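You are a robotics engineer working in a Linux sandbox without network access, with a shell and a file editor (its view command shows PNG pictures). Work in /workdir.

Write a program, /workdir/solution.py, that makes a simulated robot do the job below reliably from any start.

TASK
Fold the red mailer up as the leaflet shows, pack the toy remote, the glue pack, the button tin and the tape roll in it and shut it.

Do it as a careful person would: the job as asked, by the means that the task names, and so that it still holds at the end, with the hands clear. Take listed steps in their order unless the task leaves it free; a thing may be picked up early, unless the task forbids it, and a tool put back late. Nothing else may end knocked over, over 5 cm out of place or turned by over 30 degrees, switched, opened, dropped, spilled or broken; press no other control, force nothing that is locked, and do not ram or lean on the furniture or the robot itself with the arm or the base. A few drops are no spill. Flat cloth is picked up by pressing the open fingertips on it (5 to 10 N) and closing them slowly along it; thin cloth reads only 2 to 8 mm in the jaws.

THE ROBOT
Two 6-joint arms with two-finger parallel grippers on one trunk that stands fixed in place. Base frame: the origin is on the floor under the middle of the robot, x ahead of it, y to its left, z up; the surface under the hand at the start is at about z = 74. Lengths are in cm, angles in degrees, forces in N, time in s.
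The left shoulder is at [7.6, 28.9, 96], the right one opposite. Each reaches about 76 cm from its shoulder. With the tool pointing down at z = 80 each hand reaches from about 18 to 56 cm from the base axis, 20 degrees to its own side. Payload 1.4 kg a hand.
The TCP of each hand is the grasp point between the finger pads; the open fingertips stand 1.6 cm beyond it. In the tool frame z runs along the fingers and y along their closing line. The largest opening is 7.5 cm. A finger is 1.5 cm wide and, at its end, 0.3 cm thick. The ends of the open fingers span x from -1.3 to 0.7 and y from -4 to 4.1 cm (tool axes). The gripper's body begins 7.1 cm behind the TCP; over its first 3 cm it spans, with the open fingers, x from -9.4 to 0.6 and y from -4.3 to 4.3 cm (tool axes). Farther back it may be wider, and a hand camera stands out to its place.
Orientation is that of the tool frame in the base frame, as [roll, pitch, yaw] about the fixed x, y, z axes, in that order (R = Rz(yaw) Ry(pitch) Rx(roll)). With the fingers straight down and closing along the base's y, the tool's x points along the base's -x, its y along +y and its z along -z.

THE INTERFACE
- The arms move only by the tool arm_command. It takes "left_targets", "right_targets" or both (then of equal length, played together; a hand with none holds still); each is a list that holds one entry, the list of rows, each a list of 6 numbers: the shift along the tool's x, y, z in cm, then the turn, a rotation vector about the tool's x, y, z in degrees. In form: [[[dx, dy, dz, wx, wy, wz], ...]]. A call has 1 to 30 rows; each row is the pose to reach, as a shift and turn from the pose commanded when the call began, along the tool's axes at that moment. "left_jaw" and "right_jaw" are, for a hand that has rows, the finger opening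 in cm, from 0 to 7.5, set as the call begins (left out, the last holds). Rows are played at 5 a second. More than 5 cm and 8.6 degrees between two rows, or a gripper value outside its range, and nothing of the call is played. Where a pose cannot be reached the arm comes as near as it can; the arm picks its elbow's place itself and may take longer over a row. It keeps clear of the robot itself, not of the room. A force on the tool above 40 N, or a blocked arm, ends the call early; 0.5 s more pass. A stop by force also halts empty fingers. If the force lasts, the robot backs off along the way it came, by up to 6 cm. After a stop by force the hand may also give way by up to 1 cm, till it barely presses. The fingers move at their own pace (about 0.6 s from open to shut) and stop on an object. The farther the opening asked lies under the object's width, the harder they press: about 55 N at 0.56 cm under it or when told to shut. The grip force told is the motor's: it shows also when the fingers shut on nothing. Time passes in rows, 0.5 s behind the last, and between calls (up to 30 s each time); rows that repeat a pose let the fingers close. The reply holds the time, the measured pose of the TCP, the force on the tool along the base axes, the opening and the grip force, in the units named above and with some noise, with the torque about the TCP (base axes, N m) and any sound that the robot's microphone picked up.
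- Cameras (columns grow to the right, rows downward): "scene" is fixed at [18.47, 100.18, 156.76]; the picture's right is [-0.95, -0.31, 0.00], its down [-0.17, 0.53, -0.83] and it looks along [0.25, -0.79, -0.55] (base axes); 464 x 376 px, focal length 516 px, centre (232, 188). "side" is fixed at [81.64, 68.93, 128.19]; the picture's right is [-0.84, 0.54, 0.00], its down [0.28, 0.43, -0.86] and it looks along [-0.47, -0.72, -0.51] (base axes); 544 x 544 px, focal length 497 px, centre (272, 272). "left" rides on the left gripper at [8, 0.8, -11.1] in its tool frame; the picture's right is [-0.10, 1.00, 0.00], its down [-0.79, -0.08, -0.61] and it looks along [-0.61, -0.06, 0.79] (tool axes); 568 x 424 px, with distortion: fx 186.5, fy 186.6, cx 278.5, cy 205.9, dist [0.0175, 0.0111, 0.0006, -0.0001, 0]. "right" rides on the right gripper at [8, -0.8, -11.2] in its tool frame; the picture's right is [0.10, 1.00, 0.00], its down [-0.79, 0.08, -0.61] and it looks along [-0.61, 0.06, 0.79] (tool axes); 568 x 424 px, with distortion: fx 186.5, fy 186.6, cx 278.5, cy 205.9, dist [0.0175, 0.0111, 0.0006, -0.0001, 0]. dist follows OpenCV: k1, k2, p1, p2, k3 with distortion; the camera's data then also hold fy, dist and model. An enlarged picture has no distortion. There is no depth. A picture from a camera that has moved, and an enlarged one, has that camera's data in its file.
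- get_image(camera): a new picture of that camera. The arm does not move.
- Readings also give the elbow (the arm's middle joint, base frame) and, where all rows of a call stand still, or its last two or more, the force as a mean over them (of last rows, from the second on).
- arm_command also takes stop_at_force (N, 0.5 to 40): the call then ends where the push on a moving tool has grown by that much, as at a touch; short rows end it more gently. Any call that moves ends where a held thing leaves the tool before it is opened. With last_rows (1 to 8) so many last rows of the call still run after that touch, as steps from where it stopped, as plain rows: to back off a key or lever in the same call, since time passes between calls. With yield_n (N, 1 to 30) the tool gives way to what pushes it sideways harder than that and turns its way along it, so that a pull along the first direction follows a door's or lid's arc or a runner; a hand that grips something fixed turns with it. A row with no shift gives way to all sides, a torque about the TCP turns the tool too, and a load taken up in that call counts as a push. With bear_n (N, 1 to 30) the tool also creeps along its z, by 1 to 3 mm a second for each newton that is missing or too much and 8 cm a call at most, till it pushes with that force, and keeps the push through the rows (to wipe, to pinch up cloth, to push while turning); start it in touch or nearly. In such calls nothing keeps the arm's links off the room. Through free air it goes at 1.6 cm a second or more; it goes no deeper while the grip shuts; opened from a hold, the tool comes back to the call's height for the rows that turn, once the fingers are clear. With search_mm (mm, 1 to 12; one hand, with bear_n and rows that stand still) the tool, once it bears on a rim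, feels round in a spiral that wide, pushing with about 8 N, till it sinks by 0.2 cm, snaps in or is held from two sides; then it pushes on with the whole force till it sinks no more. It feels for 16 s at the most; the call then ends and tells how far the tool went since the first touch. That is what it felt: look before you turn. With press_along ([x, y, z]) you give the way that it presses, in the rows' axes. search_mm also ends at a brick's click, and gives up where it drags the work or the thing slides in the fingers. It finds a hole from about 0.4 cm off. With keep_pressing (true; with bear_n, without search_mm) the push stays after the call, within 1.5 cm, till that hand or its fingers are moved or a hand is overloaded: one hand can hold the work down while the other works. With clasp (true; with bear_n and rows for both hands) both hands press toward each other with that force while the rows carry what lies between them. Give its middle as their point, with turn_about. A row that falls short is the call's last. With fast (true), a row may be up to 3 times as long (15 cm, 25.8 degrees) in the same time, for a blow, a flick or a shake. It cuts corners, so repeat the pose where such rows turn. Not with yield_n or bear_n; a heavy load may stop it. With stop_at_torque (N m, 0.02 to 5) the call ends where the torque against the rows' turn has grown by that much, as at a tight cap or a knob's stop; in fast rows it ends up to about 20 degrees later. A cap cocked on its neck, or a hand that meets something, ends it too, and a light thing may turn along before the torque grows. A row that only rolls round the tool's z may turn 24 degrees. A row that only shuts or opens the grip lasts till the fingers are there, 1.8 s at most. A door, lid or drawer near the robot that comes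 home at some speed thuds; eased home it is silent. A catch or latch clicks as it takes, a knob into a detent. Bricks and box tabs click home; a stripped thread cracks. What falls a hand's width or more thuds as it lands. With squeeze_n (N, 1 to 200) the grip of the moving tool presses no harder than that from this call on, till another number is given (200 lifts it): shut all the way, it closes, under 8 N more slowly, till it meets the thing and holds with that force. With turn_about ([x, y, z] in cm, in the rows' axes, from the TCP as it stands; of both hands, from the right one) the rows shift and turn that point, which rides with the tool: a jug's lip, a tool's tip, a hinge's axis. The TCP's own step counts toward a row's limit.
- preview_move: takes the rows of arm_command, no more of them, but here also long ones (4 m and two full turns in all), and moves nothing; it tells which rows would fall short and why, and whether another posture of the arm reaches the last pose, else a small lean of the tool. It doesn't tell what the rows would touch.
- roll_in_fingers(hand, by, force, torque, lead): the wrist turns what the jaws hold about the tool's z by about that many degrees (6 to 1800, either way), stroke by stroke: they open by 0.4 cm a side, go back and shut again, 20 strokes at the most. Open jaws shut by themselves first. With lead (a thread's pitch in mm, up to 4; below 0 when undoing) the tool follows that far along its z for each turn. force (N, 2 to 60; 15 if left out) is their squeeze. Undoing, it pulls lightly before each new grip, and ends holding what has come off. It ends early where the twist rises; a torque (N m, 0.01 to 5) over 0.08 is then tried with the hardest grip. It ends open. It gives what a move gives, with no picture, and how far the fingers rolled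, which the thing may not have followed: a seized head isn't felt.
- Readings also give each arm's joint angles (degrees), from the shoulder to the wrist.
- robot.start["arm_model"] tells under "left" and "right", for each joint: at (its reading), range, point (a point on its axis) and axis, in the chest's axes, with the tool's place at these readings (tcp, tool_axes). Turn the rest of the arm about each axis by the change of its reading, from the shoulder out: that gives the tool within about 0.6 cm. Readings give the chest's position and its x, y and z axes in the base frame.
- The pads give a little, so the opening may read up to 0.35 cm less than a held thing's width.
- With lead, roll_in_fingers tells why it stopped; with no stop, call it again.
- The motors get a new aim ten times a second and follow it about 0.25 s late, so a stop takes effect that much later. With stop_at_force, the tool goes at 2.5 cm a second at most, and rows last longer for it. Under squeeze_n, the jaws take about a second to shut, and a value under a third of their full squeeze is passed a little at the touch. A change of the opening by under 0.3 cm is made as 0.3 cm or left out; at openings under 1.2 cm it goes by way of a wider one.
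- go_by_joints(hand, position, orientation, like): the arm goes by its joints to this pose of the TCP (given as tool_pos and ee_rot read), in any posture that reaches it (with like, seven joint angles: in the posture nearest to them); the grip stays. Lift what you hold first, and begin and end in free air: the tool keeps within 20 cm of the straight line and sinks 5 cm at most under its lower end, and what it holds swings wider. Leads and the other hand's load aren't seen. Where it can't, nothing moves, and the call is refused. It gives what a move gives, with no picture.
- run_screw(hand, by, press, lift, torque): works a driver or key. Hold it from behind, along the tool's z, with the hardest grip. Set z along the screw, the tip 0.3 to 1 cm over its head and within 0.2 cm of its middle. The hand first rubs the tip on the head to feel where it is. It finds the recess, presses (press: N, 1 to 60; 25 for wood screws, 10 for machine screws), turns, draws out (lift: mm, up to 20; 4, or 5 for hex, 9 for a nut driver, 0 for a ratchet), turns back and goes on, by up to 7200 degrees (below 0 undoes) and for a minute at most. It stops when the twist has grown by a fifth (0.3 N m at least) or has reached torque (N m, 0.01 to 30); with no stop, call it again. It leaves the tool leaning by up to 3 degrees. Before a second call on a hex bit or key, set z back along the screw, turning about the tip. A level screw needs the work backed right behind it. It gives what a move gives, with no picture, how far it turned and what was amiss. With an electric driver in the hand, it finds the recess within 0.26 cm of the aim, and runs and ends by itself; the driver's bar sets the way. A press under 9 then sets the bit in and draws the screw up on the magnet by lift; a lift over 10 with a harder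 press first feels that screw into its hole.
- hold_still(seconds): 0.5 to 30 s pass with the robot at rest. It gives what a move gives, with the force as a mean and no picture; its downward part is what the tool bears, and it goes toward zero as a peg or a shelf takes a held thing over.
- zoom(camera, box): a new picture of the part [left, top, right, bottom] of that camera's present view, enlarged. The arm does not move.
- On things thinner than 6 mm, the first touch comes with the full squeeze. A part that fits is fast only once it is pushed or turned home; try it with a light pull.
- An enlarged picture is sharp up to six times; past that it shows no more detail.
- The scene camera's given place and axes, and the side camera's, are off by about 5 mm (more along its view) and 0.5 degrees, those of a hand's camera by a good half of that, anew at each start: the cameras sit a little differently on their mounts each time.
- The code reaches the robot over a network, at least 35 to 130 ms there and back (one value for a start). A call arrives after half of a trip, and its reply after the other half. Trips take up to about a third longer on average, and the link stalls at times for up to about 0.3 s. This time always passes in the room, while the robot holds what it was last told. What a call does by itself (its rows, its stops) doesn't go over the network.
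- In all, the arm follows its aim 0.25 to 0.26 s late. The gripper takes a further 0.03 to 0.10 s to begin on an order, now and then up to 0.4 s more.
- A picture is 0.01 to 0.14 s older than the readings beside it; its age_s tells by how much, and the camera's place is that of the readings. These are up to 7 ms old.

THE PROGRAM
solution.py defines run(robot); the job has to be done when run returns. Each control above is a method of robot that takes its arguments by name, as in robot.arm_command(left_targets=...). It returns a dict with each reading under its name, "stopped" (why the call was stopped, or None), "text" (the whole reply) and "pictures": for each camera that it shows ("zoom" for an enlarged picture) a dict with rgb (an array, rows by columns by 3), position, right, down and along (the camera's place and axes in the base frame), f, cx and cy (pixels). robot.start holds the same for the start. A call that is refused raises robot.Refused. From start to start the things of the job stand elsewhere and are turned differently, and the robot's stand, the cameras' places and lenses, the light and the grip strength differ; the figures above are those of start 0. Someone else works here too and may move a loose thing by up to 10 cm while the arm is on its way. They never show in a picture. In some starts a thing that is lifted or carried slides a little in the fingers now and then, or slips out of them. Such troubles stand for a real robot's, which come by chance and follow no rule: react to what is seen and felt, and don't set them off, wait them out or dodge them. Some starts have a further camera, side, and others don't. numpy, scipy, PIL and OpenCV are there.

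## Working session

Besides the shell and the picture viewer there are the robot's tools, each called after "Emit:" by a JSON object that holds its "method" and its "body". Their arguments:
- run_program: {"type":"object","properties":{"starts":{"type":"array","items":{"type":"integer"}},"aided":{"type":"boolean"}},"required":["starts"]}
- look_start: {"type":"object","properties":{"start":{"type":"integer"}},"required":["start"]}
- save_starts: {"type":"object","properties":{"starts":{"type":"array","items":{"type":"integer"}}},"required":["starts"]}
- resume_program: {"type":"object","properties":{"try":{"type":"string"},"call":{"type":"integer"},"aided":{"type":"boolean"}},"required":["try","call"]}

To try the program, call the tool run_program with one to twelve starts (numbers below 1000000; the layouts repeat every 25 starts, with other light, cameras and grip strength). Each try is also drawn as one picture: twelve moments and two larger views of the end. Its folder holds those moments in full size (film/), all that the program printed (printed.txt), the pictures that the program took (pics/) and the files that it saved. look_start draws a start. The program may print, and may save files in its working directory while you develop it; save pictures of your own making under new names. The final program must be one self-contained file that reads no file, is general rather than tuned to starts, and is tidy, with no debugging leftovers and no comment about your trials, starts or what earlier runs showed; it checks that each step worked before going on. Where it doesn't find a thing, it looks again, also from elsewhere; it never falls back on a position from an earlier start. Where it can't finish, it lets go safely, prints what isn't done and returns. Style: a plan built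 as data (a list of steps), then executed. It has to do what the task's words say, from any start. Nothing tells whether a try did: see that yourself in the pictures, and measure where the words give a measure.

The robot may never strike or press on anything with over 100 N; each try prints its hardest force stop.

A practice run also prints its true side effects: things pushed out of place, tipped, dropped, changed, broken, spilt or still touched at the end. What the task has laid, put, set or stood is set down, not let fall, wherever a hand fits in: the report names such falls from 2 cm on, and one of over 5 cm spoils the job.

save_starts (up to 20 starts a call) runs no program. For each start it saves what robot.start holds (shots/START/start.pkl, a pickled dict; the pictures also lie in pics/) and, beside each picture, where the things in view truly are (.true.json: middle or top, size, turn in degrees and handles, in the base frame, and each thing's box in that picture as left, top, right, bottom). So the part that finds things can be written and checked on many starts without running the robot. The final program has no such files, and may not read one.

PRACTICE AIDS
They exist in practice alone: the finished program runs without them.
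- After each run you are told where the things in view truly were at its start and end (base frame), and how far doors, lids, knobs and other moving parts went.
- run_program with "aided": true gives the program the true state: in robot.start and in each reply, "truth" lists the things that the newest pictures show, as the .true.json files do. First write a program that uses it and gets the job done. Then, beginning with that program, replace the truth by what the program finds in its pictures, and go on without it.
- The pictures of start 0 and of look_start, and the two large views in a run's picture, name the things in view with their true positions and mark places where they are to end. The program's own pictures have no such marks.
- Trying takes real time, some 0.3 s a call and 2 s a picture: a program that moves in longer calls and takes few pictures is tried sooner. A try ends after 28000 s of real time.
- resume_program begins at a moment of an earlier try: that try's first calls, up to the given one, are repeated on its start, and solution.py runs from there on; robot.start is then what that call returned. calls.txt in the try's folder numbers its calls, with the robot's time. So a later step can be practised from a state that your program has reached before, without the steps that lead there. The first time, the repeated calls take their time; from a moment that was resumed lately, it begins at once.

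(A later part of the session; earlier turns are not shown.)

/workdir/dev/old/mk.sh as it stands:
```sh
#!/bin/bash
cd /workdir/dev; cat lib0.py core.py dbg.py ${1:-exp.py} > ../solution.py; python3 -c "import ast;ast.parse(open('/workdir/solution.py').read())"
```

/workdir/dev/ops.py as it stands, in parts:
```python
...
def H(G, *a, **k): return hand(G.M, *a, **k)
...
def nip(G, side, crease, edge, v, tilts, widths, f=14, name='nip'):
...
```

```bash
cd /workdir; cat src/c_arm.py
```

```text
# ---------------------------------------------------------------- the arms

JOINTS = [0, 1, 3, 4, 5, 6]
PLAY = np.array([0.39, 0.36, 0.25, 0.55, 0.6, 0.65])          # degrees that friction holds a free joint back by
DRAG = np.array([0.1, 0.11, 0.12, 0.3, 1.0, 0.7])             # and more for each N m that its motor gives
SAG = np.array([0, -0.015, -0.035, -0.1, -0.25, 0])           # degrees it trails by for each N m of the arm's weight
LEAD = np.array([0, 0, 0, 0.45, 0.45, 0.45])                  # rows by which a joint follows later than the shoulder
GIVE = np.degrees(1 / np.array([80, 80, 80, 10, 10, 10.]))     # degrees a joint gives for each N m
FLEX = 0.1 * GIVE                                             # the give that the readings do not show
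FREE = np.zeros(6)                                            # a push is a force (N) and a moment (N cm)
TIP = np.array([0, 0, 1.6])                                   # between the fingertips, tool frame


def read_pose(reply, side):
    return pose(reply[side + '_tool_pos'], Rotation.from_euler('xyz', reply[side + '_ee_rot'], degrees=True).as_matrix())


class Linkage:
    """Forward and inverse kinematics of one arm, from the model that the robot gives."""

    def __init__(self, start, side):
        model, chest = start['arm_model'][side], np.array(start['chest position'])
        self.q0 = np.array(model['at'])[JOINTS]
        self.range = np.array(model['range'])[JOINTS]
        self.point = np.array(model['point'])[JOINTS] + chest
        self.axis = np.array([unit(model['axis'][i]) for i in JOINTS])
        self.tool = pose(np.array(model['tcp']) + chest, squared(model['tool_axes']))
        wrist = self.point[5] + self.axis[5] * (self.axis[5] @ (self.point[4] - self.point[5]))
        self.wrist = at(inv(self.tool), wrist)
        self.roll = self.tool[:3, :3].T @ self.axis[5]
        self.normal = self.axis[1] * np.sign(self.axis[1] @ np.cross(Z, self.point[1] - self.point[0]))
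        out = np.cross(self.normal, Z)
        self.azimuth = math.atan2(out[1], out[0])
        plane = [complex((p - self.point[0]) @ out, p[2]) for p in (*self.point[1:4], wrist)]
        self.shoulder, self.links = plane[0], np.diff(plane)
        self.hand = cmath.phase(complex(self.axis[5] @ out, self.axis[5][2]))
        self.swing = math.acos(self.axis[5] @ self.normal)
        self.signs = np.sign([self.axis[0][2], *(self.axis[1:4] @ self.normal), -np.cross(self.axis[4], self.axis[5]) @ self.normal])

    def forward(self, q):
        """The tool's pose, and a point and the direction of each joint's axis."""
        R, shift, points, axes = np.eye(3), np.zeros(3), [], []
        for axis, point, angle in zip(self.axis, self.point, np.radians(q - self.q0)):
            points.append(R @ point + shift)
            axes.append(R @ axis)
            R = R @ cv2.Rodrigues(axis * angle)[0]
            shift = points[-1] - R @ point
        return pose(shift, R) @ self.tool, np.array(points), np.array(axes)

    def inverse(self, T):
        """Joint angles for a pose, and the margin (degrees) to the nearest limit, below zero if out of reach."""
        wrist, roll = at(T, self.wrist) - self.point[0] * (1, 1, 0), T[:3, :3] @ self.roll
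        azimuth = math.atan2(wrist[1], wrist[0])
        c, s = math.cos(azimuth), math.sin(azimuth)
        pitch = self.hand - cmath.phase(complex(roll[0] * c + roll[1] * s, roll[2]))
        upper, fore, last = self.links
        span = complex(wrist[0] * c + wrist[1] * s, wrist[2]) - last * cmath.exp(-1j * pitch) - self.shoulder
        cosine = (abs(span) ** 2 - abs(upper) ** 2 - abs(fore) ** 2) / (2 * abs(upper) * abs(fore))
        elbow = cmath.phase(fore / upper) + math.acos(min(0.985, max(-1, cosine)))
        lift = cmath.phase((upper + fore * cmath.exp(-1j * elbow)) / span)
        swing = math.acos(min(1, max(-1, roll[1] * c - roll[0] * s))) - self.swing
        turns = np.array([azimuth - self.azimuth, lift, elbow, pitch - lift - elbow, swing])
        R = cv2.Rodrigues(Z * turns[0])[0] @ cv2.Rodrigues(self.normal * pitch)[0]
        R = R @ cv2.Rodrigues(self.axis[4] * self.signs[4] * swing)[0]
        rest = R.T @ T[:3, :3] @ self.tool[:3, :3].T
        spin = math.atan2(np.array([rest[2, 1] - rest[1, 2], rest[0, 2] - rest[2, 0], rest[1, 0] - rest[0, 1]]) @ self.axis[5],
                          np.trace(rest) - 1)
        q = wrap(self.q0 + np.degrees(np.append(turns * self.signs, spin)))
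        return q, min(np.min(q - self.range[:, 0]), np.min(self.range[:, 1] - q), 100 * (0.985 - cosine))


def joint_torques(points, axes, where, force):
    """Torque (N m) on each joint from a force at a place."""
    arm = where - points
    return (axes[:, 0] * (arm[:, 1] * force[2] - arm[:, 2] * force[1]) + axes[:, 1] * (arm[:, 2] * force[0] - arm[:, 0] * force[2])
            + axes[:, 2] * (arm[:, 0] * force[1] - arm[:, 1] * force[0])) / 100


def weight_torques(T, points, axes):
    """Torque on each joint from the arm's own weight."""
    masses = (((points[1] + points[2]) / 2, 1.2, 1), ((points[2] + points[3]) / 2, 0.9, 2), (points[4], 0.8, 3),
              (at(T, [-4.4, 0, -9]), 0.7, 5))
    return sum(joint_torques(points, axes, centre, -9.8 * mass * Z) * (np.arange(6) <= last) for centre, mass, last in masses)


class Arm(Linkage):
    """One arm: its readings, what it was last told, and how its true pose departs from the readings."""

    def __init__(self, start, side):
        super().__init__(start, side)
        self.side, self.sign = side, 1 if side == 'right' else -1
        self.errors = np.zeros(24)                            # joint offsets, joint flex, camera mount, arm mount
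        self.read_in(start)
        self.told, self.goal, self.planned = self.read.copy(), self.read.copy(), self.q.copy()
        self.heading, self.play, self.push, self.jaw, self.contact = np.zeros(6), 2 * PLAY, FREE, self.width, TIP

    def read_in(self, reply):
        self.q = np.array(reply[self.side + '_joint angles'])[JOINTS]
        self.read = read_pose(reply, self.side)
        self.force, self.moment = np.array(reply[self.side + '_force']), np.array(reply[self.side + '_moment'])
        self.width = reply[self.side + '_gripper_width']

    def true_pose(self, q, errors, load=0):
        """Where the tool is at these joint readings, under a load given as joint torques."""
        bent = q + errors[:6] + errors[6:12] * weight_torques(*self.forward(q)) + FLEX * load
        middle = pose([42, 0, TABLE])
        return middle @ nudge(errors[18:]) @ inv(middle) @ self.forward(bent)[0]

    def load(self):
        """Torque on each joint from what the tool touches, as far as it exceeds the joint's friction."""
        lag = self.inverse(self.read)[0] - self.inverse(self.told)[0]
        return (lag - np.clip(lag, -self.play, self.play)) / GIVE

    def pressing(self):
        """The force with which the fingertips push, reckoned from how far the joints lag."""
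        T, points, axes = self.forward(self.q)
        lag = self.inverse(self.told)[0] - self.inverse(self.read)[0] - self.play * self.heading
        lever = np.cross(axes, at(T, self.contact) - points) / 100 * (GIVE / self.play)[:, None]
        return np.linalg.lstsq(lever, lag / self.play, rcond=None)[0]

    def now(self):
        return self.true_pose(self.q, self.errors, self.load()) @ inv(self.forward(self.q)[0]) @ self.read

    def solve(self, goal, push=FREE):
        """Joint readings at which the tool is truly at goal while it pushes, the torques of that push, and the margin."""
        q, margin = self.inverse(goal)
        for _ in range(2):
            T, points, axes = self.forward(q)
            torques = joint_torques(points, axes, at(T, self.contact), push[:3]) + axes @ push[3:] / 100
            q, margin = self.inverse(T @ inv(self.true_pose(q, self.errors, -torques)) @ goal)
        return q, torques, margin

    def orders(self, aims):
        """The poses to tell for a run of aims, with the slow wrist joints led ahead."""
        aimed, q = np.array(aims).transpose(1, 0, 2)
        aimed = aimed + LEAD * np.diff(q, axis=0, append=q[-1:])
        return [self.forward(row)[0] for row in np.clip(aimed, self.range[:, 0] + 2.5, self.range[:, 1] - 2.5)]


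class Rig:
    """Moves the arms to true poses, making up for friction, sag and the give of the joints."""

    def __init__(self, robot):
        self.robot = robot
        self.arms = {side: Arm(robot.start, side) for side in SIDES}

    def call(self, name, **arguments):
        reply = getattr(self.robot, name)(**arguments)
        if 'left_tool_pos' in reply:
            for arm in self.arms.values():
                arm.read_in(reply)
        return reply

    def wait(self, seconds):
        self.call('hold_still', seconds=seconds)

    def move(self, paths, jaws=None, step=3.0, turn=7.0, hold=0, **options):
        """Plays paths {side: [pose or (pose, push)]} together and eases into their ends; tells whether all rows were played."""
        legs = {}
        for side, path in paths.items():
            arm, path = self.arms[side], path if isinstance(path, list) else [path]
            legs[side] = [(arm.goal, arm.push)] + [p if isinstance(p, tuple) else (p, FREE) for p in path]
            if not arm.push.any():
                arm.planned = arm.q
        count = max(map(len, legs.values()))
        legs = {side: path + path[-1:] * (count - len(path)) for side, path in legs.items()}
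        rows = {side: [] for side in paths}
        for i in range(count - 1):
            sizes = np.array([(*gap(path[i][0], path[i + 1][0]), np.linalg.norm((path[i][1] - path[i + 1][1])[:3]))
                              for path in legs.values()])
            parts = max(1, math.ceil((sizes / (step, turn, 5)).max() - 1e-6))
            shares = list(np.arange(1, parts + 1) / parts)
            if i == count - 2 and (sizes[:, :2] / parts > (0.7, 2.5)).any():
                shares[-1:] = 1 - 0.4 / parts, 1 - 0.1 / parts, 1
            for side, path in legs.items():
                (A, a), (B, b) = path[i:i + 2]
                rows[side] += [self.row(self.arms[side], blend(A, B, s), a + s * (b - a)) for s in shares]
        for side, width in (jaws or {}).items():
            self.arms[side].jaw = options[side + '_jaw'] = float(width)
        return self.play({side: self.arms[side].orders(aims + aims[-1:] * hold) for side, aims in rows.items()}, options)

    def row(self, arm, goal, push):
        """The joint readings to aim at so that the arm comes to goal and pushes there, and those it will then have."""
        q, torques, arm.margin = arm.solve(goal, push)
        arm.heading = np.clip(arm.heading + (q - arm.planned) / 0.15, -1, 1)
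        weight = weight_torques(*arm.forward(q))
        arm.goal, arm.push, arm.planned, arm.play = goal, push, q, PLAY + DRAG * abs(torques - weight)
        return q + GIVE * torques + arm.play * arm.heading + SAG * weight, q

    def play(self, poses, options):
        rows = {side: [self.arms[side].told] for side in poses}
        for targets in zip(*poses.values()):
            sizes = [gap(done[-1], target) for done, target in zip(rows.values(), targets)]
            parts = max(1, math.ceil((np.array(sizes) / (4.8, 8.4)).max()))
            for done, target in zip(rows.values(), targets):
                done += [blend(done[-1], target, s) for s in np.arange(1, parts + 1) / parts]
        for first in range(1, len(next(iter(rows.values()))), 30):
            arguments = dict(options)
            for side, path in rows.items():
                arm = self.arms[side]
                shifts = [inv(arm.told) @ T for T in path[first:first + 30]]
                arguments[side + '_targets'] = [[[*D[:3, 3].tolist(), *rotvec(D[:3, :3]).tolist()] for D in shifts]]
                arm.told = path[first:first + 30][-1]
            reply = self.call('arm_command', **arguments)
            short = any('out of reach' in key for key in reply)
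            if reply['stopped'] or short:
                for side in rows:
                    arm = self.arms[side]
                    arm.told, arm.goal, arm.planned, arm.push = arm.read.copy(), arm.now(), arm.q.copy(), FREE
                return False
        return True
```

```bash
cd /workdir; cat dev/dbg.py dev/ops.py dev/exp.py dev/mk.sh dev/dry.py
```

```text
import pickle, os
from PIL import Image
np.set_printoptions(precision=2, suppress=True, linewidth=200)
def campose(c): return pose(c['position'], squared([c['right'], c['down'], c['along']]))
def proj(c, T, P):
    q = at(inv(T), P); return np.stack([c['cx'] + c['f'] * q[..., 0] / q[..., 2], c['cy'] + c['f'] * q[..., 1] / q[..., 2]], -1)
TNAME = {'front wall': 'front', 'back wall': 'back', 'lid': 'lid', 'tuck flap': 'tuck'}
for _s in SIDES:
    for _a, _b in (('front ear', 'front ear'), ('back ear', 'back ear'), ('outer wall', 'outer'), ('wall top', 'top'), ('inner wall', 'inner'), ('lid wing', 'wing')): TNAME[_s + ' ' + _a] = _s + ' ' + _b
SHORT = lambda n: ''.join(w[0] for w in n.split()).upper() if ' ' in n else n
class Dev(Rig):
    def __init__(s, robot, start=None):
        s.robot = robot; st = start or robot.start
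        s.arms = {side: Arm(st, side) for side in SIDES}; s.calls = 0; s.log = []; s.ang = {}; s.states = {}
        s.fixed = {k: {a: b for a, b in c.items() if a != 'rgb'} for k, c in st['pictures'].items() if k in ('scene', 'side')}
    def call(s, name, **kw):
        r = Rig.call(s, name, **kw); s.calls += 1
        if 'left_tool_pos' in r:
            for line in r['text'].split('\n'):
                key = line.split(':')[0]
                if not (key.startswith(('left_', 'right_', 'chest')) or key == 't' or 'joints allow' in key or 'stops so far' in key or not key): print('  !! call', s.calls, line[:170])
            s.log.append({k: dict(told=a.told.copy(), q=a.q, F=a.force, m=a.moment, head=a.heading.copy()) for k, a in s.arms.items()})
        return r
    def row(s, arm, goal, push):
        T = Rig.row(s, arm, goal, push)
        if arm.margin < 0: print('  IK', arm.side, 'margin %.0f' % arm.margin, arm.planned.round(0))
        return T
    def go(s, left=None, right=None, left_jaw=None, right_jaw=None, **kw):
        return s.move({k: v for k, v in (('left', left), ('right', right)) if v is not None}, {k: v for k, v in (('left', left_jaw), ('right', right_jaw)) if v is not None}, **kw)
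    def snap(s, name, p=(0, 0, 4), size=50, cam='side', M=None):
        p = at(s.M, p); c = s.fixed[cam]; T = campose(c); u, v = proj(c, T, p); h = size * c['f'] / at(inv(T), p)[2] / 2
        W, H = 2 * c['cx'], 2 * c['cy']
        r = s.call('zoom', camera=cam, box=[int(max(0, u - h)), int(max(0, v - h * H / W)), int(min(W, u + h)), int(min(H, v + h * H / W))])
        Image.fromarray(r['pictures']['zoom']['rgb']).save('s%03d_%s.png' % (s.calls, name)); s.tell(r, name); return r
    def tell(s, r, name=''):
        if 'DRY' in globals(): s.ang = {k: 83 if k == 'front' else 45 for k in PANELS}
        t = r.get('truth') or []; m = [x for x in t if x['name'] == 'red mailer']; s.things = {x['name']: x for x in t}
        seen = {TNAME[x['name'][11:]]: x['now'] for x in t if 'now' in x}; s.ang.update(seen)
        if m: s.seenM = on_table(*m[0]['centre'][:2], m[0]['yaw'])
        print('  [%d %s]' % (s.calls, name), ' '.join('%s=%.0f' % (SHORT(k), seen[k]) for k in PANELS if abs(seen.get(k, 0)) >= 0.5), *[(*x['centre'], x['yaw'], x['tilt']) for x in m])
    def sync(s): s.M = s.seenM
    def where(s, *sides, tip=TIP):
        for k in sides:
            a = s.arms[k]; M = s.M
            print('   %s tip' % k[0], at(inv(M) @ a.now(), tip), 'goal', at(inv(M) @ a.goal, tip), 'P', (M[:3, :3].T @ a.pressing()).round(1), 'w', a.width, 'lag', (a.inverse(a.told)[0] - a.q).round(1), 'F', (M[:3, :3].T @ a.force).round(1))
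    def T(s, p, z, x, tip=TIP, push=None):
        R = aim(z, x); T = s.M @ pose(np.array(p, float) - R @ np.array(tip), R)
        return T if push is None else (T, s.M[:3, :3] @ np.array(push, float))
    def mark(s, name):
        s.wait(0.5); robot = s.robot; s.robot = None; pickle.dump({**s.__dict__, "arms": {k: a.__dict__ for k, a in s.arms.items()}}, open("state_%s.pkl" % name, "wb")); s.robot = robot; print('== mark', name, 'call', s.calls)
def begin(robot):
    G = Dev(robot); G.tell(robot.start); G.sync()
    for k, a in G.arms.items():
        a.errors = pickle.load(open('/workdir/runs/006_start9/x_%s.pkl' % k, 'rb')); a.goal = a.now()
    return G
def resume(robot, path):
    G = Dev.__new__(Dev); G.__dict__.update(pickle.load(open(path, 'rb'))); G.robot = robot
    for k, d in list(G.arms.items()): G.arms[k] = Arm.__new__(Arm); G.arms[k].__dict__.update({'contact': TIP, 'play': 2 * PLAY, **d})
    for a in G.arms.values(): a.push = np.r_[a.push, 0, 0, 0][:6]
    return G
def hand(M, side, point, spin=0, tilt=0, pitch=0, tip=TIP, push=None, moment=(0, 0, 0)):
    """Written for the right hand, mirrored for the left."""
    m = np.array([1 if side == 'right' else -1, 1, 1])
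    Q = rot(X, pitch) @ rot(Y, tilt) @ rot(Z, spin)
    R = aim(Q @ -Z * m, Q @ -Y * m)
    T = M @ pose(np.array(point, float) * m - R @ (np.array(tip, float) * (1, m[0], 1)), R)
    return T if push is None else (T, np.r_[M[:3, :3] @ (np.array(push, float) * m), M[:3, :3] @ (np.array(moment, float) * m * m[0])])
def peek(G, cam, name, p, size=12):
    a = G.arms[cam]; s = 1 if cam == 'left' else -1
    C = a.now() @ pose([8, 0.8 * s, -11.15], squared([[-0.1 * s, 1, 0], [-0.79, -0.08 * s, -0.61], [-0.61, -0.06 * s, 0.79]]))
    q = at(inv(C) @ G.M, p); u, v = 278.5 + 186.5 * q[0] / q[2], 206 + 186.5 * q[1] / q[2]; h = size * 186.5 / q[2] / 2
    r = G.call('zoom', camera=cam, box=[int(max(0, u - h)), int(max(0, v - h * .75)), int(min(568, u + h)), int(min(424, v + h * .75))])
    Image.fromarray(r['pictures']['zoom']['rgb']).save('s%03d_%s.png' % (G.calls, name)); G.tell(r, name); return r
OTHER = dict(left='right', right='left')
def H(G, *a, **k): return hand(G.M, *a, **k)
def park(G, side, z=14): return H(G, side, (24, -2, z), 0, 15, 10)
def drag(G, x, y, yaw):
    for k in SIDES: G.arms[k].contact = TIP
    for i in range(3):
        A, B = G.M, on_table(x, y, yaw); print('   drag', gap(A, B))
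        if gap(A, B)[0] < 1.2 and gap(A, B)[1] < 3: break
        P = lambda M, k, z, f=0: hand(M, k, (8.5, 0, z), 0, 12, 8, push=(0, 0, -f))
        G.move({k: P(A, k, 4) for k in SIDES}, {k: 0 for k in SIDES}); G.move({k: [P(A, k, 0.3), P(A, k, 0.3, 7)] for k in SIDES}, step=1)
        d = lambda k: 0.3 * 7 * unit(at(B, (8.5 * G.arms[k].sign, 0, 0)) - at(A, (8.5 * G.arms[k].sign, 0, 0)))
        Q = lambda M, k: (P(M, k, 0.3)[0], np.r_[d(k) - 7 * Z, 0, 0, 0])
        G.move({k: [Q(A, k), Q(B, k), P(B, k, 0.3, 7), P(B, k, 0.3), P(B, k, 4)] for k in SIDES}, step=1); G.snap('drag'); G.sync()
def front_wall(G, side='right', p0=36, t=44):
    o = OTHER[side]; a, b = G.arms[side], G.arms[o]
    def see(n): G.snap(n, (0, -6, 3), size=36); G.where(side, tip=a.contact)
    def F(z, p, f=0, w=7.5, share=1):
        b.contact = np.array((0, -b.sign * w / 2, 1.6))
        return H(G, o, (8, -3.95 - (7.5 - w) / 3, z), 90, 0, p, (0, -w / 2, 1.6), (0, 0, -f), ((1 - share) * f * w, 0, 0))
    def S(v, z, p, w): return H(G, side, (7, v, z), 90, t, p, (0.6, w / 2, 1.6))
    def W(w, r, f=0, m=0): return H(G, side, (7, -5.4 - r * cos(w), 0.15 + r * sin(w)), 90, t, 90 - w, (0.6, 0, 1.6), (0, 0, -f), (-m, 0, 0))
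    a.contact = np.array((0.6, 0, 1.6))
    G.move({o: [F(8, 3), F(3, 3)], side: [S(-10, 10, 15, 4), S(-12, 5, 30, 4)]}, {o: 7.5, side: 4}, squeeze_n=200); G.move({o: [F(0.3, 3), F(0.3, 3.5, 22, share=0.8)]}, step=1)
    pc = math.degrees(math.asin((inv(G.M) @ b.now())[1, 2])); print('   contact pitch', pc); G.where(o, tip=b.contact)
    G.move({o: [F(0.3, pc + 0.6, 22)]})
    for w in (6.6, 6.05):
        G.move({o: [F(0.3, pc + 0.6, 22, w)]}, {o: w}, hold=1); G.where(o, tip=b.contact)
    G.move({o: [F(0.3, 0, 22, w), F(0.3, -15, 22, w)]}, turn=3); see('nip'); G.where(o, tip=b.contact)
    if G.ang['front'] < 14: return
    G.move({side: [S(-12, 1.0, 30, 4), S(-9.6, 0.6, 30, 4)]}, step=0.7); see('under')
    G.move({side: [S(-9.4, 0.5, p0, 1.6)]}, {side: 1.6}, hold=1); see('touch')
    r = 3.7; w0 = 90 - p0
    G.move({side: [W(w0, r, 3, 35)], o: [F(0.3, -14, 18, w)]}, {side: 0, o: min(7.5, b.width + 0.5)}, squeeze_n=200, step=0.6); see('grasp')
    G.move({o: [F(0.3, -10, 0, w), F(9, -10, 0, w), park(G, o)], side: [W(w0, r, 8, 35)]}); see('alone')
    top = max(w for w in range(120, 151) if a.solve(W(w, r)[0])[2] > 4); print('top', top)
    for ww in ((70, 90), (110, 125), (top,)):
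        G.move({side: [W(w, r, 12, 0.55 * w + 5 + 12 * r * cos(w)) for w in ww]}); see('w%d' % ww[-1])
    G.wait(12); see('held')
    G.move({side: [W(w, r, 6, max(0, 1.3 * (w - 84))) for w in (125, 105, 84)]}); G.move({side: [W(84, r), W(84, 8)]}, {side: 3}); see('free'); G.sync()
I4 = np.eye(4)
def spot(panel, point, **ang):
    ang = {k.replace('_', ' ') if k in ('front', 'back', 'lid', 'tuck') else 'right ' + k.replace('_', ' '): v for k, v in ang.items()}
    T = panel_poses(I4, ang)[panel if panel in MIDDLE_PANELS else 'right ' + panel]
    return T if point is None else at(T, point)
def attach(G, side, panel, point, z, x, tip=TIP, push=(0, 0, 0), moment=(0, 0, 0), **ang):
    P = spot(panel, None, **ang); m = np.array([1 if side == 'right' else -1, 1, 1])
    R = aim(P[:3, :3] @ z * m, P[:3, :3] @ x * m)
    return G.M @ pose(at(P, point) * m - R @ (np.array(tip, float) * (1, m[0], 1)), R), np.r_[G.M[:3, :3] @ (np.array(push, float) * m), G.M[:3, :3] @ (np.array(moment, float) * m * m[0])]
def press(G, side, u, v, f=16, tilt=12, pitch=5):
    G.arms[side].contact = TIP; P = lambda z, f=0: H(G, side, (u, v, z), 0, tilt, pitch, push=(0, 0, -f))
    G.move({side: [P(11), P(1.5)]}, {side: 0}); G.move({side: [P(0.3), P(0.3, f)]}, step=1)
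    return [P(0.3), P(11)]
def front_ear(G, side, top=157):
    o = OTHER[side]; a = G.arms[side]; w = G.ang['front']; a.contact = TIP
    def see(n): G.snap(n, (a.sign * 10, -4, 3), size=30); G.where(side)
    E = lambda e, s=2.3, m=0: attach(G, side, 'front ear', (14.3, -5.4 - s, 0.15), Y, -X, moment=(0, 0, m), front=w, front_ear=e)
    G.move({side: [E(12, 11)]}, {side: 4.5}); up = press(G, o, 6.5, 1)
    G.move({side: [E(12)]}, step=2); G.move({side: [E(12)]}, {side: 0}, hold=3); see('grasp')
    G.move({side: [E(e, m=e / 18) for e in np.linspace(12, top, 9)]}, turn=8, hold=5); see('folded')
    G.move({side: [E(e) for e in np.linspace(top, 88, 5)]}, turn=8); G.move({side: [E(88), E(88), E(88, 11)]}, {side: 3.5}); G.move({o: up + [park(G, o)]}); see('free'); G.sync()
def nip(G, side, crease, edge, v, tilts, widths, f=14, name='nip'):
    a = G.arms[side]; u0 = edge + 0.75 - 7.5
    def F(z, t, f=0, w=7.5, share=1):
        a.contact = np.array((0, -a.sign * w / 2, 1.6))
        return H(G, side, (min(u0 + (7.5 - w) / 2, edge - w), v, z), 0, t, 0, (0, -w / 2, 1.6), (0, 0, -f), (0, (1 - share) * f * w, 0))
    G.move({side: [F(10, 3), F(2, 3)]}, {side: 7.5}); G.move({side: [F(0.3, 3), F(0.3, 3.5, f, share=0.75)]}, step=1)
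    pc = math.degrees(math.asin(-a.sign * (inv(G.M) @ a.now())[0, 2])); print('   contact tilt', pc)
    G.move({side: [F(0.3, pc + 0.7, f)]})
    for w, t in zip(widths, tilts):
        G.move({side: [F(0.3, pc + 0.7, f, w)] if t is None else [F(0.3, t, f, w)]}, {side: w}, hold=1, turn=4); G.snap(name, (a.sign * edge, v, 2), size=24); G.where(side, tip=a.contact)
    G.move({side: [F(0.3, t, 0, w), F(0.3, t, 0, w)]}); G.move({side: [F(1.5, t, 0, w), F(4, -10, 0, w), F(7, 10, 0, w)]}, {side: min(7.5, w + 1.0)}); G.snap('free', (a.sign * edge, v, 2), size=24); G.sync()
def back_ear(G, side, top=163):
    o = OTHER[side]; a = G.arms[side]
    def see(n): G.snap(n, (a.sign * 10, 6, 3), size=30); G.where(side)
    nip(G, side, 10.5, 15.35, 7.6, (None, None, -15, -35), (6.0, 5.2, 5.2, 4.85)); a.contact = TIP
    if G.ang[side + ' back ear'] < 10: return
    def A(e, r=3.4):
        f = min(e, 150) / 60
        return H(G, side, spot('back ear', (10.5 + r, 7.4, -0.3), back_ear=e), 0, np.interp(e, (15, 120), (40, 0)), 0, push=(-f * sin(e), 0, f * cos(e)))
    G.move({side: [H(G, side, (17, 7.4, 6), 0, 40, 0), H(G, side, (16.7, 7.4, 1.5), 0, 40, 0)]}, {side: 0}); up = press(G, o, 5, 2)
    G.move({side: [H(G, side, (16.5, 7.4, 0.55), 0, 40, 0), A(15)]}, step=0.7); see('under')
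    G.move({side: [A(e) for e in np.linspace(15, top, 11)]}, step=1, turn=4, hold=5); see('folded')
    G.move({side: [A(140), A(115), A(90), A(75), A(75, 9)], o: [G.arms[o].goal] * 3 + up}, step=1.5); see('free'); G.sync()
def run(robot):
    G = resume(robot, '/workdir/runs/032_start9/state_front.pkl')
    G.move({'right': park(G, 'right')})
    for k in ('right', 'left'): front_ear(G, k)
    G.mark('fears')
    for k in ('left', 'right'):
        back_ear(G, k); G.move({j: park(G, j) for j in SIDES})
    G.mark('ears')
#!/bin/bash
cd /workdir; cat src/[a-x]_*.py dev/dbg.py dev/ops.py dev/${1:-exp.py} > solution.py; python3 -c "import ast;ast.parse(open('/workdir/solution.py').read())"
exec(open('/workdir/dev/base.py').read()); exec(open('/workdir/dev/model.py').read())
class Fake:
    class Refused(Exception): pass
    def __init__(s, n):
        s.start = shot(n); s.K = {k: Linkage(s.start, k) for k in SIDES}; s.G = None
        s.T = {k: read_pose(s.start, k) for k in s.K}; s.jaw = {k: 7.5 for k in s.K}; s.t = 0; s.n = 0
    def reply(s):
        r = dict(stopped=None, text='t: 0', t=s.t, pictures={}, truth=[])
        for k in s.K:
            q = s.K[k].inverse(s.T[k])[0]; F = s.K[k].forward(q)[0]; r[k + '_tool_pos'] = F[:3, 3]; r[k + '_ee_rot'] = Rotation.from_matrix(F[:3, :3]).as_euler('xyz', degrees=True)
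            r[k + '_joint angles'] = np.insert(q, 2, 0); r[k + '_force'] = [0, 0, 0]; r[k + '_moment'] = [0, 0, 0]; r[k + '_gripper_width'] = s.jaw[k]; r[k + '_finger_force'] = 0
        return r
    def arm_command(s, **kw):
        s.n += 1; T0 = dict(s.T); N = max(len(kw[k + '_targets'][0]) for k in s.K if k + '_targets' in kw); worst = (9,)
        for i in range(N):
            for k in s.K:
                if k + '_targets' in kw: s.T[k] = T0[k] @ nudge(kw[k + '_targets'][0][i]); s.jaw[k] = kw.get(k + '_jaw', s.jaw[k])
            if i % 3 == 0 or i == N - 1:
                S = {k: parts(s.K[k], s.T[k], s.jaw[k])[0] for k in s.K}; A, B = (np.vstack([P[::3] for P in S[k].values()]) for k in SIDES)
                worst = min(worst, (cKDTree(A).query(B, distance_upper_bound=9)[0].min(), i))
        if worst[0] < 4: print('  ARMS call', s.n, 'gap %.1f row %d' % worst)
        return s.reply()
    def hold_still(s, **kw): s.n += 1; return s.reply()
    def zoom(s, **kw): s.n += 1; return dict(pictures={'zoom': {'rgb': np.zeros((8, 8, 3), np.uint8)}}, truth=[])
    def get_image(s, camera): s.n += 1; return dict(pictures={camera: s.start['pictures'][camera]}, truth=[])
if __name__ == '__main__':
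    os.makedirs('/tmp/dry', exist_ok=True); os.chdir('/tmp/dry')
    g = {'DRY': True}; exec(open('/workdir/solution.py').read(), g); F = Fake(int(sys.argv[1]))
    old = g['resume']
    def res(robot, path):
        G = old(robot, path); F.n = G.calls
        for k, a in G.arms.items(): F.T[k] = a.told.copy(); F.jaw[k] = a.jaw
        return G
    if len(sys.argv) > 2: g['Dev'].sync = lambda s: setattr(s, 'M', on_table(*map(float, sys.argv[2:5])) if s.calls else s.seenM)
    g['resume'] = res; g['run'](F)
```

```bash
cd /workdir; ls runs/032_start9 runs/032_start9/film runs/033*; cat dev/model.py | head -80; cat dev/base.py; ls start0 start0/pics
```

```text
runs/032_start9:
calls.txt
film
film.png
pics
printed.txt
s021_nip.png
s023_under.png
s025_touch.png
s027_grasp.png
s029_alone.png
s031_w90.png
s033_w125.png
s035_w140.png
s037_held.png
s040_free.png
solution.py
state_front.pkl

runs/032_start9/film:
00_23s.png
01_28s.png
02_28s.png
03_35s.png
04_42s.png
05_47s.png
06_47s.png
07_52s.png
08_67s.png
09_73s.png
10_73s.png
11_73s.png

runs/033_start16:
calls.txt
film
film.png
fric.pkl
pics
printed.txt
solution.py

runs/033_start3:
calls.txt
film
film.png
fric.pkl
pics
printed.txt
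solution.py

runs/033_start9:
calls.txt
film
film.png
fric.pkl
pics
printed.txt
solution.py
# dev only: clearance model and viewer
from scipy.spatial import cKDTree
from PIL import Image
def _box(x0,x1,y0,y1,z0,z1,s=0.8):
    g=[np.linspace(a,b,max(2,int(abs(b-a)/s)+1)) for a,b in ((x0,x1),(y0,y1),(z0,z1))]
    P=np.stack(np.meshgrid(*g,indexing='ij'),-1); m=np.ones(P.shape[:3],bool); m[1:-1,1:-1,1:-1]=False; return P[m]
def _cyl(a,b,r,s=1.2):
    a,b=np.array(a,float),np.array(b,float); d=unit(b-a); e=unit(np.cross(d,[.3,.5,.81])); f=np.cross(d,e)
    t=np.linspace(0,1,max(2,int(np.linalg.norm(b-a)/s)+1)); an=np.linspace(0,2*np.pi,max(6,int(6.28*r/s)),endpoint=False)
    ring=np.outer(np.cos(an),e)+np.outer(np.sin(an),f)
    return np.vstack([(a+np.outer(t,b-a))[:,None]+r*ring[None]][0].reshape(-1,3).tolist()+[*(a+r*.5*ring),*(b+r*.5*ring),a,b])
_F=[]
for t in np.arange(0,7.31,0.3):
    xl=np.interp(t,[0,0.4,3.7,5.2,6.1,7.3],[-0.7,-1.1,-4.0,-6.2,-9.3,-9.3]); xr=np.interp(t,[0,7.3],[0.6,1.0]); th=np.interp(t,[0,2,3,5,6,7.3],[0.27,0.55,0.8,1.6,2.2,2.3])
    for x in np.linspace(xl,xr,max(3,int((xr-xl)/0.4)+1)): _F+=[(x,0,1.6-t),(x,th,1.6-t)]
_F=np.array(_F); _B=_box(-9.2,0.8,-4.4,4.4,-5.8,-8.2); _W=np.vstack([_cyl((-4.4,0,-8),(-4.4,0,-19.7),2.9),_box(-9.3,-7,-1.4,1.4,-8,-10.8)])
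_C=np.vstack([_box(7.3,10,-1.9,1.9,-10.6,-13.4),_cyl((-1.5,0,-12.8),(7.5,0,-12),0.5)])
def parts(K,T,jaw):
    q,m=K.inverse(T); F,p,a=K.forward(q); W=at(F,K.wrist); o=-a[4]*np.sign(a[4]@(W-p[4]))
    return {'f+':at(F,_F+[0,jaw/2,0]),'f-':at(F,_F*[1,-1,1]-[0,jaw/2,0]),'body':at(F,_B),'wrist':at(F,_W),'cam':at(F,_C),
      'motor':_cyl(W+3*o,W+8.8*o,3.0),'j4':_cyl(p[3]-3.5*a[3],p[3]+3.5*a[3],3.2),'fore':_cyl(p[3],p[2]+unit(np.cross(p[3]-p[2],a[2]))*5,2.6,2),'upper':_cyl(p[1],p[2],3.5,3)},q,m
def panel_dist(P,poses):
    out={}
    for n,T in poses.items():
        q=at(inv(T),P); o=PANELS[n][3]; lo,hi=o.min(0),o.max(0)
        near=(np.abs(q[:,2]-.15)<3)&(q[:,0]>lo[0]-3)&(q[:,0]<hi[0]+3)&(q[:,1]>lo[1]-3)&(q[:,1]<hi[1]+3)
        if not near.any(): continue
        q=q[near]; h=cv2.convexHull(o.astype(np.float32))[:,0].astype(float); e=np.roll(h,-1,0)-h; nn=np.stack([e[:,1],-e[:,0]],1)/np.linalg.norm(e,axis=1)[:,None]
        d=np.maximum(0,((q[:,None,:2]-h[None])*nn[None]).sum(-1).max(1)); out[n]=float(np.hypot(d,np.maximum(0,np.abs(q[:,2]-.15)-.15)).min())
    return out
def clear(KS,hands,M,ang,lim=1.0):
    S={k:parts(KS[k],*v) for k,v in hands.items()}; poses=panel_poses(M,ang); msg=[]
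    for k,(pp,q,m) in S.items():
        if m<4: msg.append('%s LIMIT %.0f %s'%(k[0],m,q.round(0)))
        for n,P in pp.items():
            if n in('upper',): continue
            if n[0]!='f' or n=='fore':
                if P[:,2].min()<TABLE+1.2: msg.append('%s.%s/table %.1f'%(k[0],n,P[:,2].min()-TABLE))
            for pn,d in panel_dist(P,poses).items():
                if d<lim: msg.append('%s.%s/%s %.1f'%(k[0],n,pn.replace('right ','R').replace('left ','L'),d))
    if len(S)==2:
        best=min((cKDTree(P).query(Q)[0].min(),a,b) for a,P in S['left'][0].items() for b,Q in S['right'][0].items())
        if best[0]<5: msg.append('ARMS %.1f %s-%s'%best)
    return msg,S
def draw(S,M,ang,view,size=330,scale=6.,mid=(0,0,9)):
    az,el=view; d=M[:3,:3]@np.array([sin(az)*cos(el),-cos(az)*cos(el),sin(el)]); r=M[:3,:3]@np.array([cos(az),sin(az),0]); u=np.cross(d,r); c=at(M,mid)
    px=lambda P: (np.stack([(P-c)@r,-(P-c)@u],1)*scale+size/2).astype(np.int32)
    im=np.full((size,size,3),255,np.uint8); items=[]
    for n,T in panel_poses(M,ang).items():
        P=at(T,np.c_[PANELS[n][3],np.full(len(PANELS[n][3]),.15)]); items.append(((P.mean(0)-c)@d-(30 if n=='floor' and el>5 else 0),px(P),(230,90,90)))
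    for k,(pp,q,m) in S.items():
        for n,P in pp.items(): items.append(((P.mean(0)-c)@d,cv2.convexHull(px(P))[:,0],(90,170,90) if k=='left' else (90,120,220)))
    for _,P,col in sorted(items,key=lambda t:t[0]):
        o=im.copy(); cv2.fillPoly(o,[P],col); im=cv2.addWeighted(o,.55,im,.45,0); cv2.polylines(im,[P],True,(0,0,0),1,cv2.LINE_AA)
    return im
def sheet(cases,KS,M,views=((0,0),(90,0),(0,89)),out='/tmp/a.png',cols=2,**kw):
    ims=[]
    for name,hands,ang in cases:
        msg,S=clear(KS,hands,M,ang); print(name,'|',' ; '.join(msg),'|',*[s[1].round(0) for s in S.values()])
        im=np.hstack([draw(S,M,ang,v,**kw) for v in views]); cv2.putText(im,name,(4,14),0,.5,(0,0,0),1); ims.append(im)
    while len(ims)%cols: ims.append(ims[0]*0)
    Image.fromarray(np.vstack([np.hstack(ims[i:i+cols]) for i in range(0,len(ims),cols)])).save(out)
import sys, pickle, json, glob, os
for _f in sorted(glob.glob('/workdir/src/[a-x]_*.py')): exec(compile(open(_f).read(), _f, 'exec'))
np.set_printoptions(precision=2, suppress=True, linewidth=200)
def shot(n):
    s = pickle.load(open(f'/workdir/shots/{n}/start.pkl', 'rb')); th = {}
    for f in glob.glob(f'/workdir/shots/{n}/pics/*.true.json'):
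        for t in json.load(open(f))['things']: th[t['name']] = t
    s['truth'] = list(th.values()); return s
start0:
pics

start0/pics:
000_left.json
000_left.png
000_right.json
000_right.png
000_scene.json
000_scene.png
000_side.json
000_side.png
```

View /workdir/start0/pics/000_side.png

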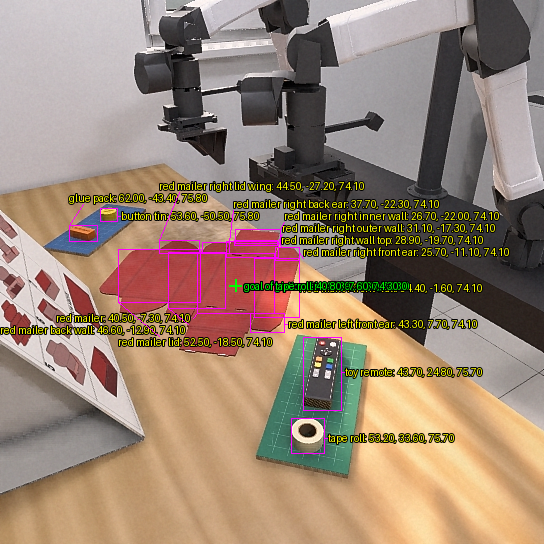

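```bash
cd /workdir; python3 - <<'E'
import re
s=open('dev/ops.py').read()
s=s.replace("def nip(G, side, crease, edge, v, tilts, widths, f=14, name='nip'):","def nip(G, side, crease, edge, v, tilts, widths, f=14, name='nip', pitch=0):")
s=s.replace("""        a.contact = np.array((0, -a.sign * w / 2, 1.6))
        return H(G, side, (min(u0 + (7.5 - w) / 2, edge - w), v, z), 0, t, 0, (0, -w / 2, 1.6), (0, 0, -f), (0, (1 - share) * f * w, 0))""","""        a.contact = np.array((0.6, -a.sign * w / 2, 1.6))
        return H(G, side, (min(u0 + (7.5 - w) / 2, edge - w), v, z), 0, t, pitch, (0.6, -w / 2, 1.6), (0, 0, -f), (0, (1 - share) * f * w, 0))""")
s=s.replace("nip(G, side, 10.5, 15.35, 7.6, (None, None, -15, -35), (6.0, 5.2, 5.2, 4.85))","nip(G, side, 10.5, 15.35, 7.0, (None, None, -15, -30), (6.0, 5.2, 5.2, 4.85), pitch=18)")
open('dev/ops.py','w').write(s)
E
bash dev/mk.sh; python3 dev/dry.py 9 | grep -E "IK|ARMS|Error"
```

```text
  ARMS call 49 gap 3.6 row 27
  ARMS call 50 gap 3.6 row 0
  ARMS call 52 gap 3.7 row 0
  ARMS call 62 gap 3.2 row 24
  ARMS call 63 gap 3.3 row 0
  ARMS call 65 gap 3.3 row 0
```

Emit:
{"method": "resume_program", "body": {"try": "032_start9", "call": 41, "aided": true}}

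```text
start 9: the program ran to its end; ended at 178 s after 59 calls; force stops 0; side effects: none; picture: runs/034_start9/film.png
truly, at the start (base frame, cm): red mailer middle [42.2, 4.6, 74.1], turned -92.0 degrees; toy remote middle [46.3, 36.3, 75.7], turned -5.0 degrees; red mailer inside top [42.6, 4.6, 74.3], turned -92.0 degrees; glue pack middle [49.2, -38.2, 75.8], turned -130.0 degrees; button tin middle [39.8, -32.4, 75.8], turned -122.0 degrees; tape roll middle [33.4, 37.8, 75.7], turned 83.0 degrees; red mailer right front ear middle [33.6, -8.0, 74.1], turned to -0.0 degrees (shut 90.0, open 0.0); red mailer right wall top middle [41.7, -12.4, 74.1], turned to 0.0 degrees (shut 90.0, open 0.0); red mailer right outer wall middle [41.8, -9.2, 74.1], turned to -0.0 degrees (shut 90.0, open 0.0); red mailer right inner wall middle [41.5, -15.6, 74.1], turned to 0.0 degrees (shut 90.0, open 0.0); red mailer left front ear middle [34.5, 17.7, 74.1], turned to -0.0 degrees (shut 90.0, open 0.0); red mailer front wall middle [34.0, 4.9, 74.1], turned to -0.0 degrees (shut 90.0, open 0.0); red mailer right back ear middle [50.0, -8.6, 74.1], turned to 0.0 degrees (shut 90.0, open 0.0); red mailer left outer wall middle [42.7, 18.3, 74.1], turned to -0.0 degrees (shut 90.0, open 0.0); red mailer left wall top middle [42.8, 21.6, 74.1], turned to 0.0 degrees (shut 90.0, open 0.0); red mailer left inner wall middle [42.9, 24.7, 74.1], turned to 0.0 degrees (shut 90.0, open 0.0)
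truly, at the end (base frame, cm): red mailer middle [36.3, 4.5, 74.2], turned -79.0 degrees; toy remote middle [46.3, 36.3, 75.7], turned -5.0 degrees; red mailer inside top [36.7, 4.6, 74.3], turned -79.0 degrees; glue pack middle [49.2, -38.2, 75.8], turned -130.0 degrees; button tin middle [39.8, -32.4, 75.8], turned -122.0 degrees; tape roll middle [33.4, 37.8, 75.7], turned 83.0 degrees; red mailer right inner wall middle [40.3, -15.3, 74.2], turned to 0.0 degrees (shut 90.0, open 0.0); red mailer left inner wall middle [32.3, 24.3, 74.2], turned to 0.0 degrees (shut 90.0, open 0.0); red mailer right wall top middle [39.6, -12.2, 74.2], turned to -0.0 degrees (shut 90.0, open 0.0); red mailer left wall top middle [33.0, 21.1, 74.2], turned to 0.0 degrees (shut 90.0, open 0.0); red mailer right front ear middle [35.0, -6.9, 77.2], turned to 79.8 degrees (shut 90.0, open 0.0); red mailer right outer wall middle [39.0, -9.0, 74.2], turned to 0.1 degrees (shut 90.0, open 0.0); red mailer left front ear middle [30.8, 14.3, 77.2], turned to 83.8 degrees (shut 90.0, open 0.0); red mailer left outer wall middle [33.6, 18.0, 74.2], turned to 0.2 degrees (shut 90.0, open 0.0); goods board middle [44.1, -35.0, 74.4], turned -122.0 degrees; goods board middle [42.3, 36.8, 74.4], turned -97.0 degrees
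truly, parts that move: red mailer right front ear turns from 90 (shut) to 0 (open) degrees: -0 at the start, -6.6 to 147.2 on the way, 79.8 at the end; red mailer right wall top turns from 90 (shut) to 0 (open) degrees: 0 at the start, -0.1 to 0 on the way, -0 at the end; red mailer right outer wall turns from 90 (shut) to 0 (open) degrees: -0 at the start, -0 to 0.7 on the way, 0.1 at the end; red mailer right inner wall turns from 90 (shut) to 0 (open) degrees: 0 at the start, -0.1 to 0 on the way, 0 at the end; red mailer left front ear turns from 90 (shut) to 0 (open) degrees: -0 at the start, -6.6 to 154.8 on the way, 83.8 at the end; red mailer front wall turns from 90 (shut) to 0 (open) degrees: -0 at the start, -0 to 139.2 on the way, 82 at the end; red mailer right back ear turns from 90 (shut) to 0 (open) degrees: 0 at the start, 0 to 0.6 on the way, 0.6 at the end; red mailer left outer wall turns from 90 (shut) to 0 (open) degrees: -0 at the start, -0 to 0.7 on the way, 0.2 at the end
 LFE=10 LO=1 RFE=80 RBE=1 RO=1 (35.8, 4.0, 74.1, -79.0, 0)
   l tip [-14.98  -5.11   2.36] goal [-14.22  -4.9    2.53] P [ 0.5 -0.5  2. ] w 0.18 lag [ 0.6  1.2 -1.7  0.1 -1.7 -0.8] F [-5.  -3.8  1.9]
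  [64 folded] front=82 LFE=155 LO=1 RFE=80 RBE=1 RO=1 (35.7, 3.9, 74.1, -79.0, 0)
   l tip [-6.36 -3.69  2.65] goal [-7.   -4.21  2.61] P [-0.5 -1.2  1.2] w 0.22 lag [ 0.2  1.1  0.4  1.4 -0.4 -2.5] F [3.8 0.6 4.8]
  [68 free] front=82 LFE=84 LBE=1 LO=1 RFE=80 RO=1 (35.7, 3.9, 74.2, -79.0, 0)
   l tip [-11.07  -3.2   11.59] goal [-10.63  -2.97  11.53] P [0.5 0.  1.4] w 3.49 lag [ 0.4 -0.5 -1.7  0.2 -1.1 -0.2] F [-0.2  1.3 -2.2]
== mark fears call 69
   contact tilt 2.8846566419679913
  [74 nip] front=82 LFE=84 LBE=1 LO=0 LW=1 (35.8, 3.9, 74.2, -79.0, 0)
   l tip [-8.3   6.94  0.18] goal [-9.35  7.    0.3 ] P [-1.7 -0.7 -7.6] w 5.94 lag [-0.5  3.2  1.1  3.1 -0.4 -1.4] F [ 4.7  0.9 11.7]
  [76 nip] front=82 LFE=84 LBE=1 LO=0 LW=1 (35.8, 3.9, 74.2, -79.0, 0)
   l tip [-8.29  7.    0.18] goal [-9.75  7.    0.3 ] P [-2.4 -0.6 -7.6] w 5.11 lag [-0.6  3.1  1.3  3.7  0.6 -1.7] F [ 5.3  0.3 12. ]
  [78 nip] front=82 LFE=84 LBE=1 LO=0 LW=1 (35.8, 3.9, 74.2, -79.0, 0)
   l tip [-8.03  6.54  1.04] goal [-9.75  7.    0.3 ] P [ -1.1   1.5 -13.4] w 5.11 lag [ 0.6  6.3  0.6 -2.3  1.5  1.1] F [-3.7 -4.  20.8]
  [80 nip] front=82 LFE=84 LBE=1 LO=0 LW=1 (35.8, 3.9, 74.2, -79.0, 0)
   l tip [-7.44  6.31  2.26] goal [-9.93  7.    0.3 ] P [ -3.    2.8 -18.9] w 4.72 lag [-0.3  7.9  1.  -7.8  0.7  2.8] F [-1.1 -5.4 26.2]
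  [83 free] front=82 LFE=84 LBE=1 LW=1 (36.1, 4.6, 74.2, -79.0, 0)
   contact tilt 3.626598350160243
  [89 nip] front=82 RFE=80 RBE=1 RW=1 (36.1, 4.7, 74.2, -79.0, 0)
   r tip [7.76 6.99 0.32] goal [9.35 7.   0.3 ] P [  1.6   0.5 -14.1] w 5.94 lag [-1.3  3.4  3.   2.   0.2 -1. ] F [-4.5  1.7 12.8]
  [91 nip] front=82 RFE=80 RBE=1 RW=1 (36.1, 4.8, 74.2, -79.0, 0)
   r tip [7.71 7.01 0.29] goal [9.75 7.   0.3 ] P [  2.3   0.2 -12.7] w 5.18 lag [-1.4  3.4  2.9  2.8  1.4 -1.4] F [-5.   3.1 12.8]
  [93 nip] front=82 RFE=80 RBE=1 RW=1 (36.1, 4.8, 74.2, -79.0, 0)
   r tip [7.4  6.59 1.11] goal [9.75 7.   0.3 ] P [  2.    1.8 -15.2] w 5.22 lag [ 0.1  7.   1.5 -1.1  2.3  1.4] F [ 3.3 -5.5 19. ]
  [95 nip] front=82 RFE=80 RBE=1 RW=1 (36.1, 4.7, 74.2, -79.0, 0)
   r tip [6.83 6.39 2.33] goal [9.93 7.   0.3 ] P [  4.6   3.1 -23.7] w 4.75 lag [-0.9  7.   4.4 -7.5  0.   2.7] F [-2.2 -3.2 23.1]
  [98 free] front=82 RFE=80 RBE=1 RW=1 (36.3, 4.5, 74.2, -79.0, 0)
== mark ears call 100
```

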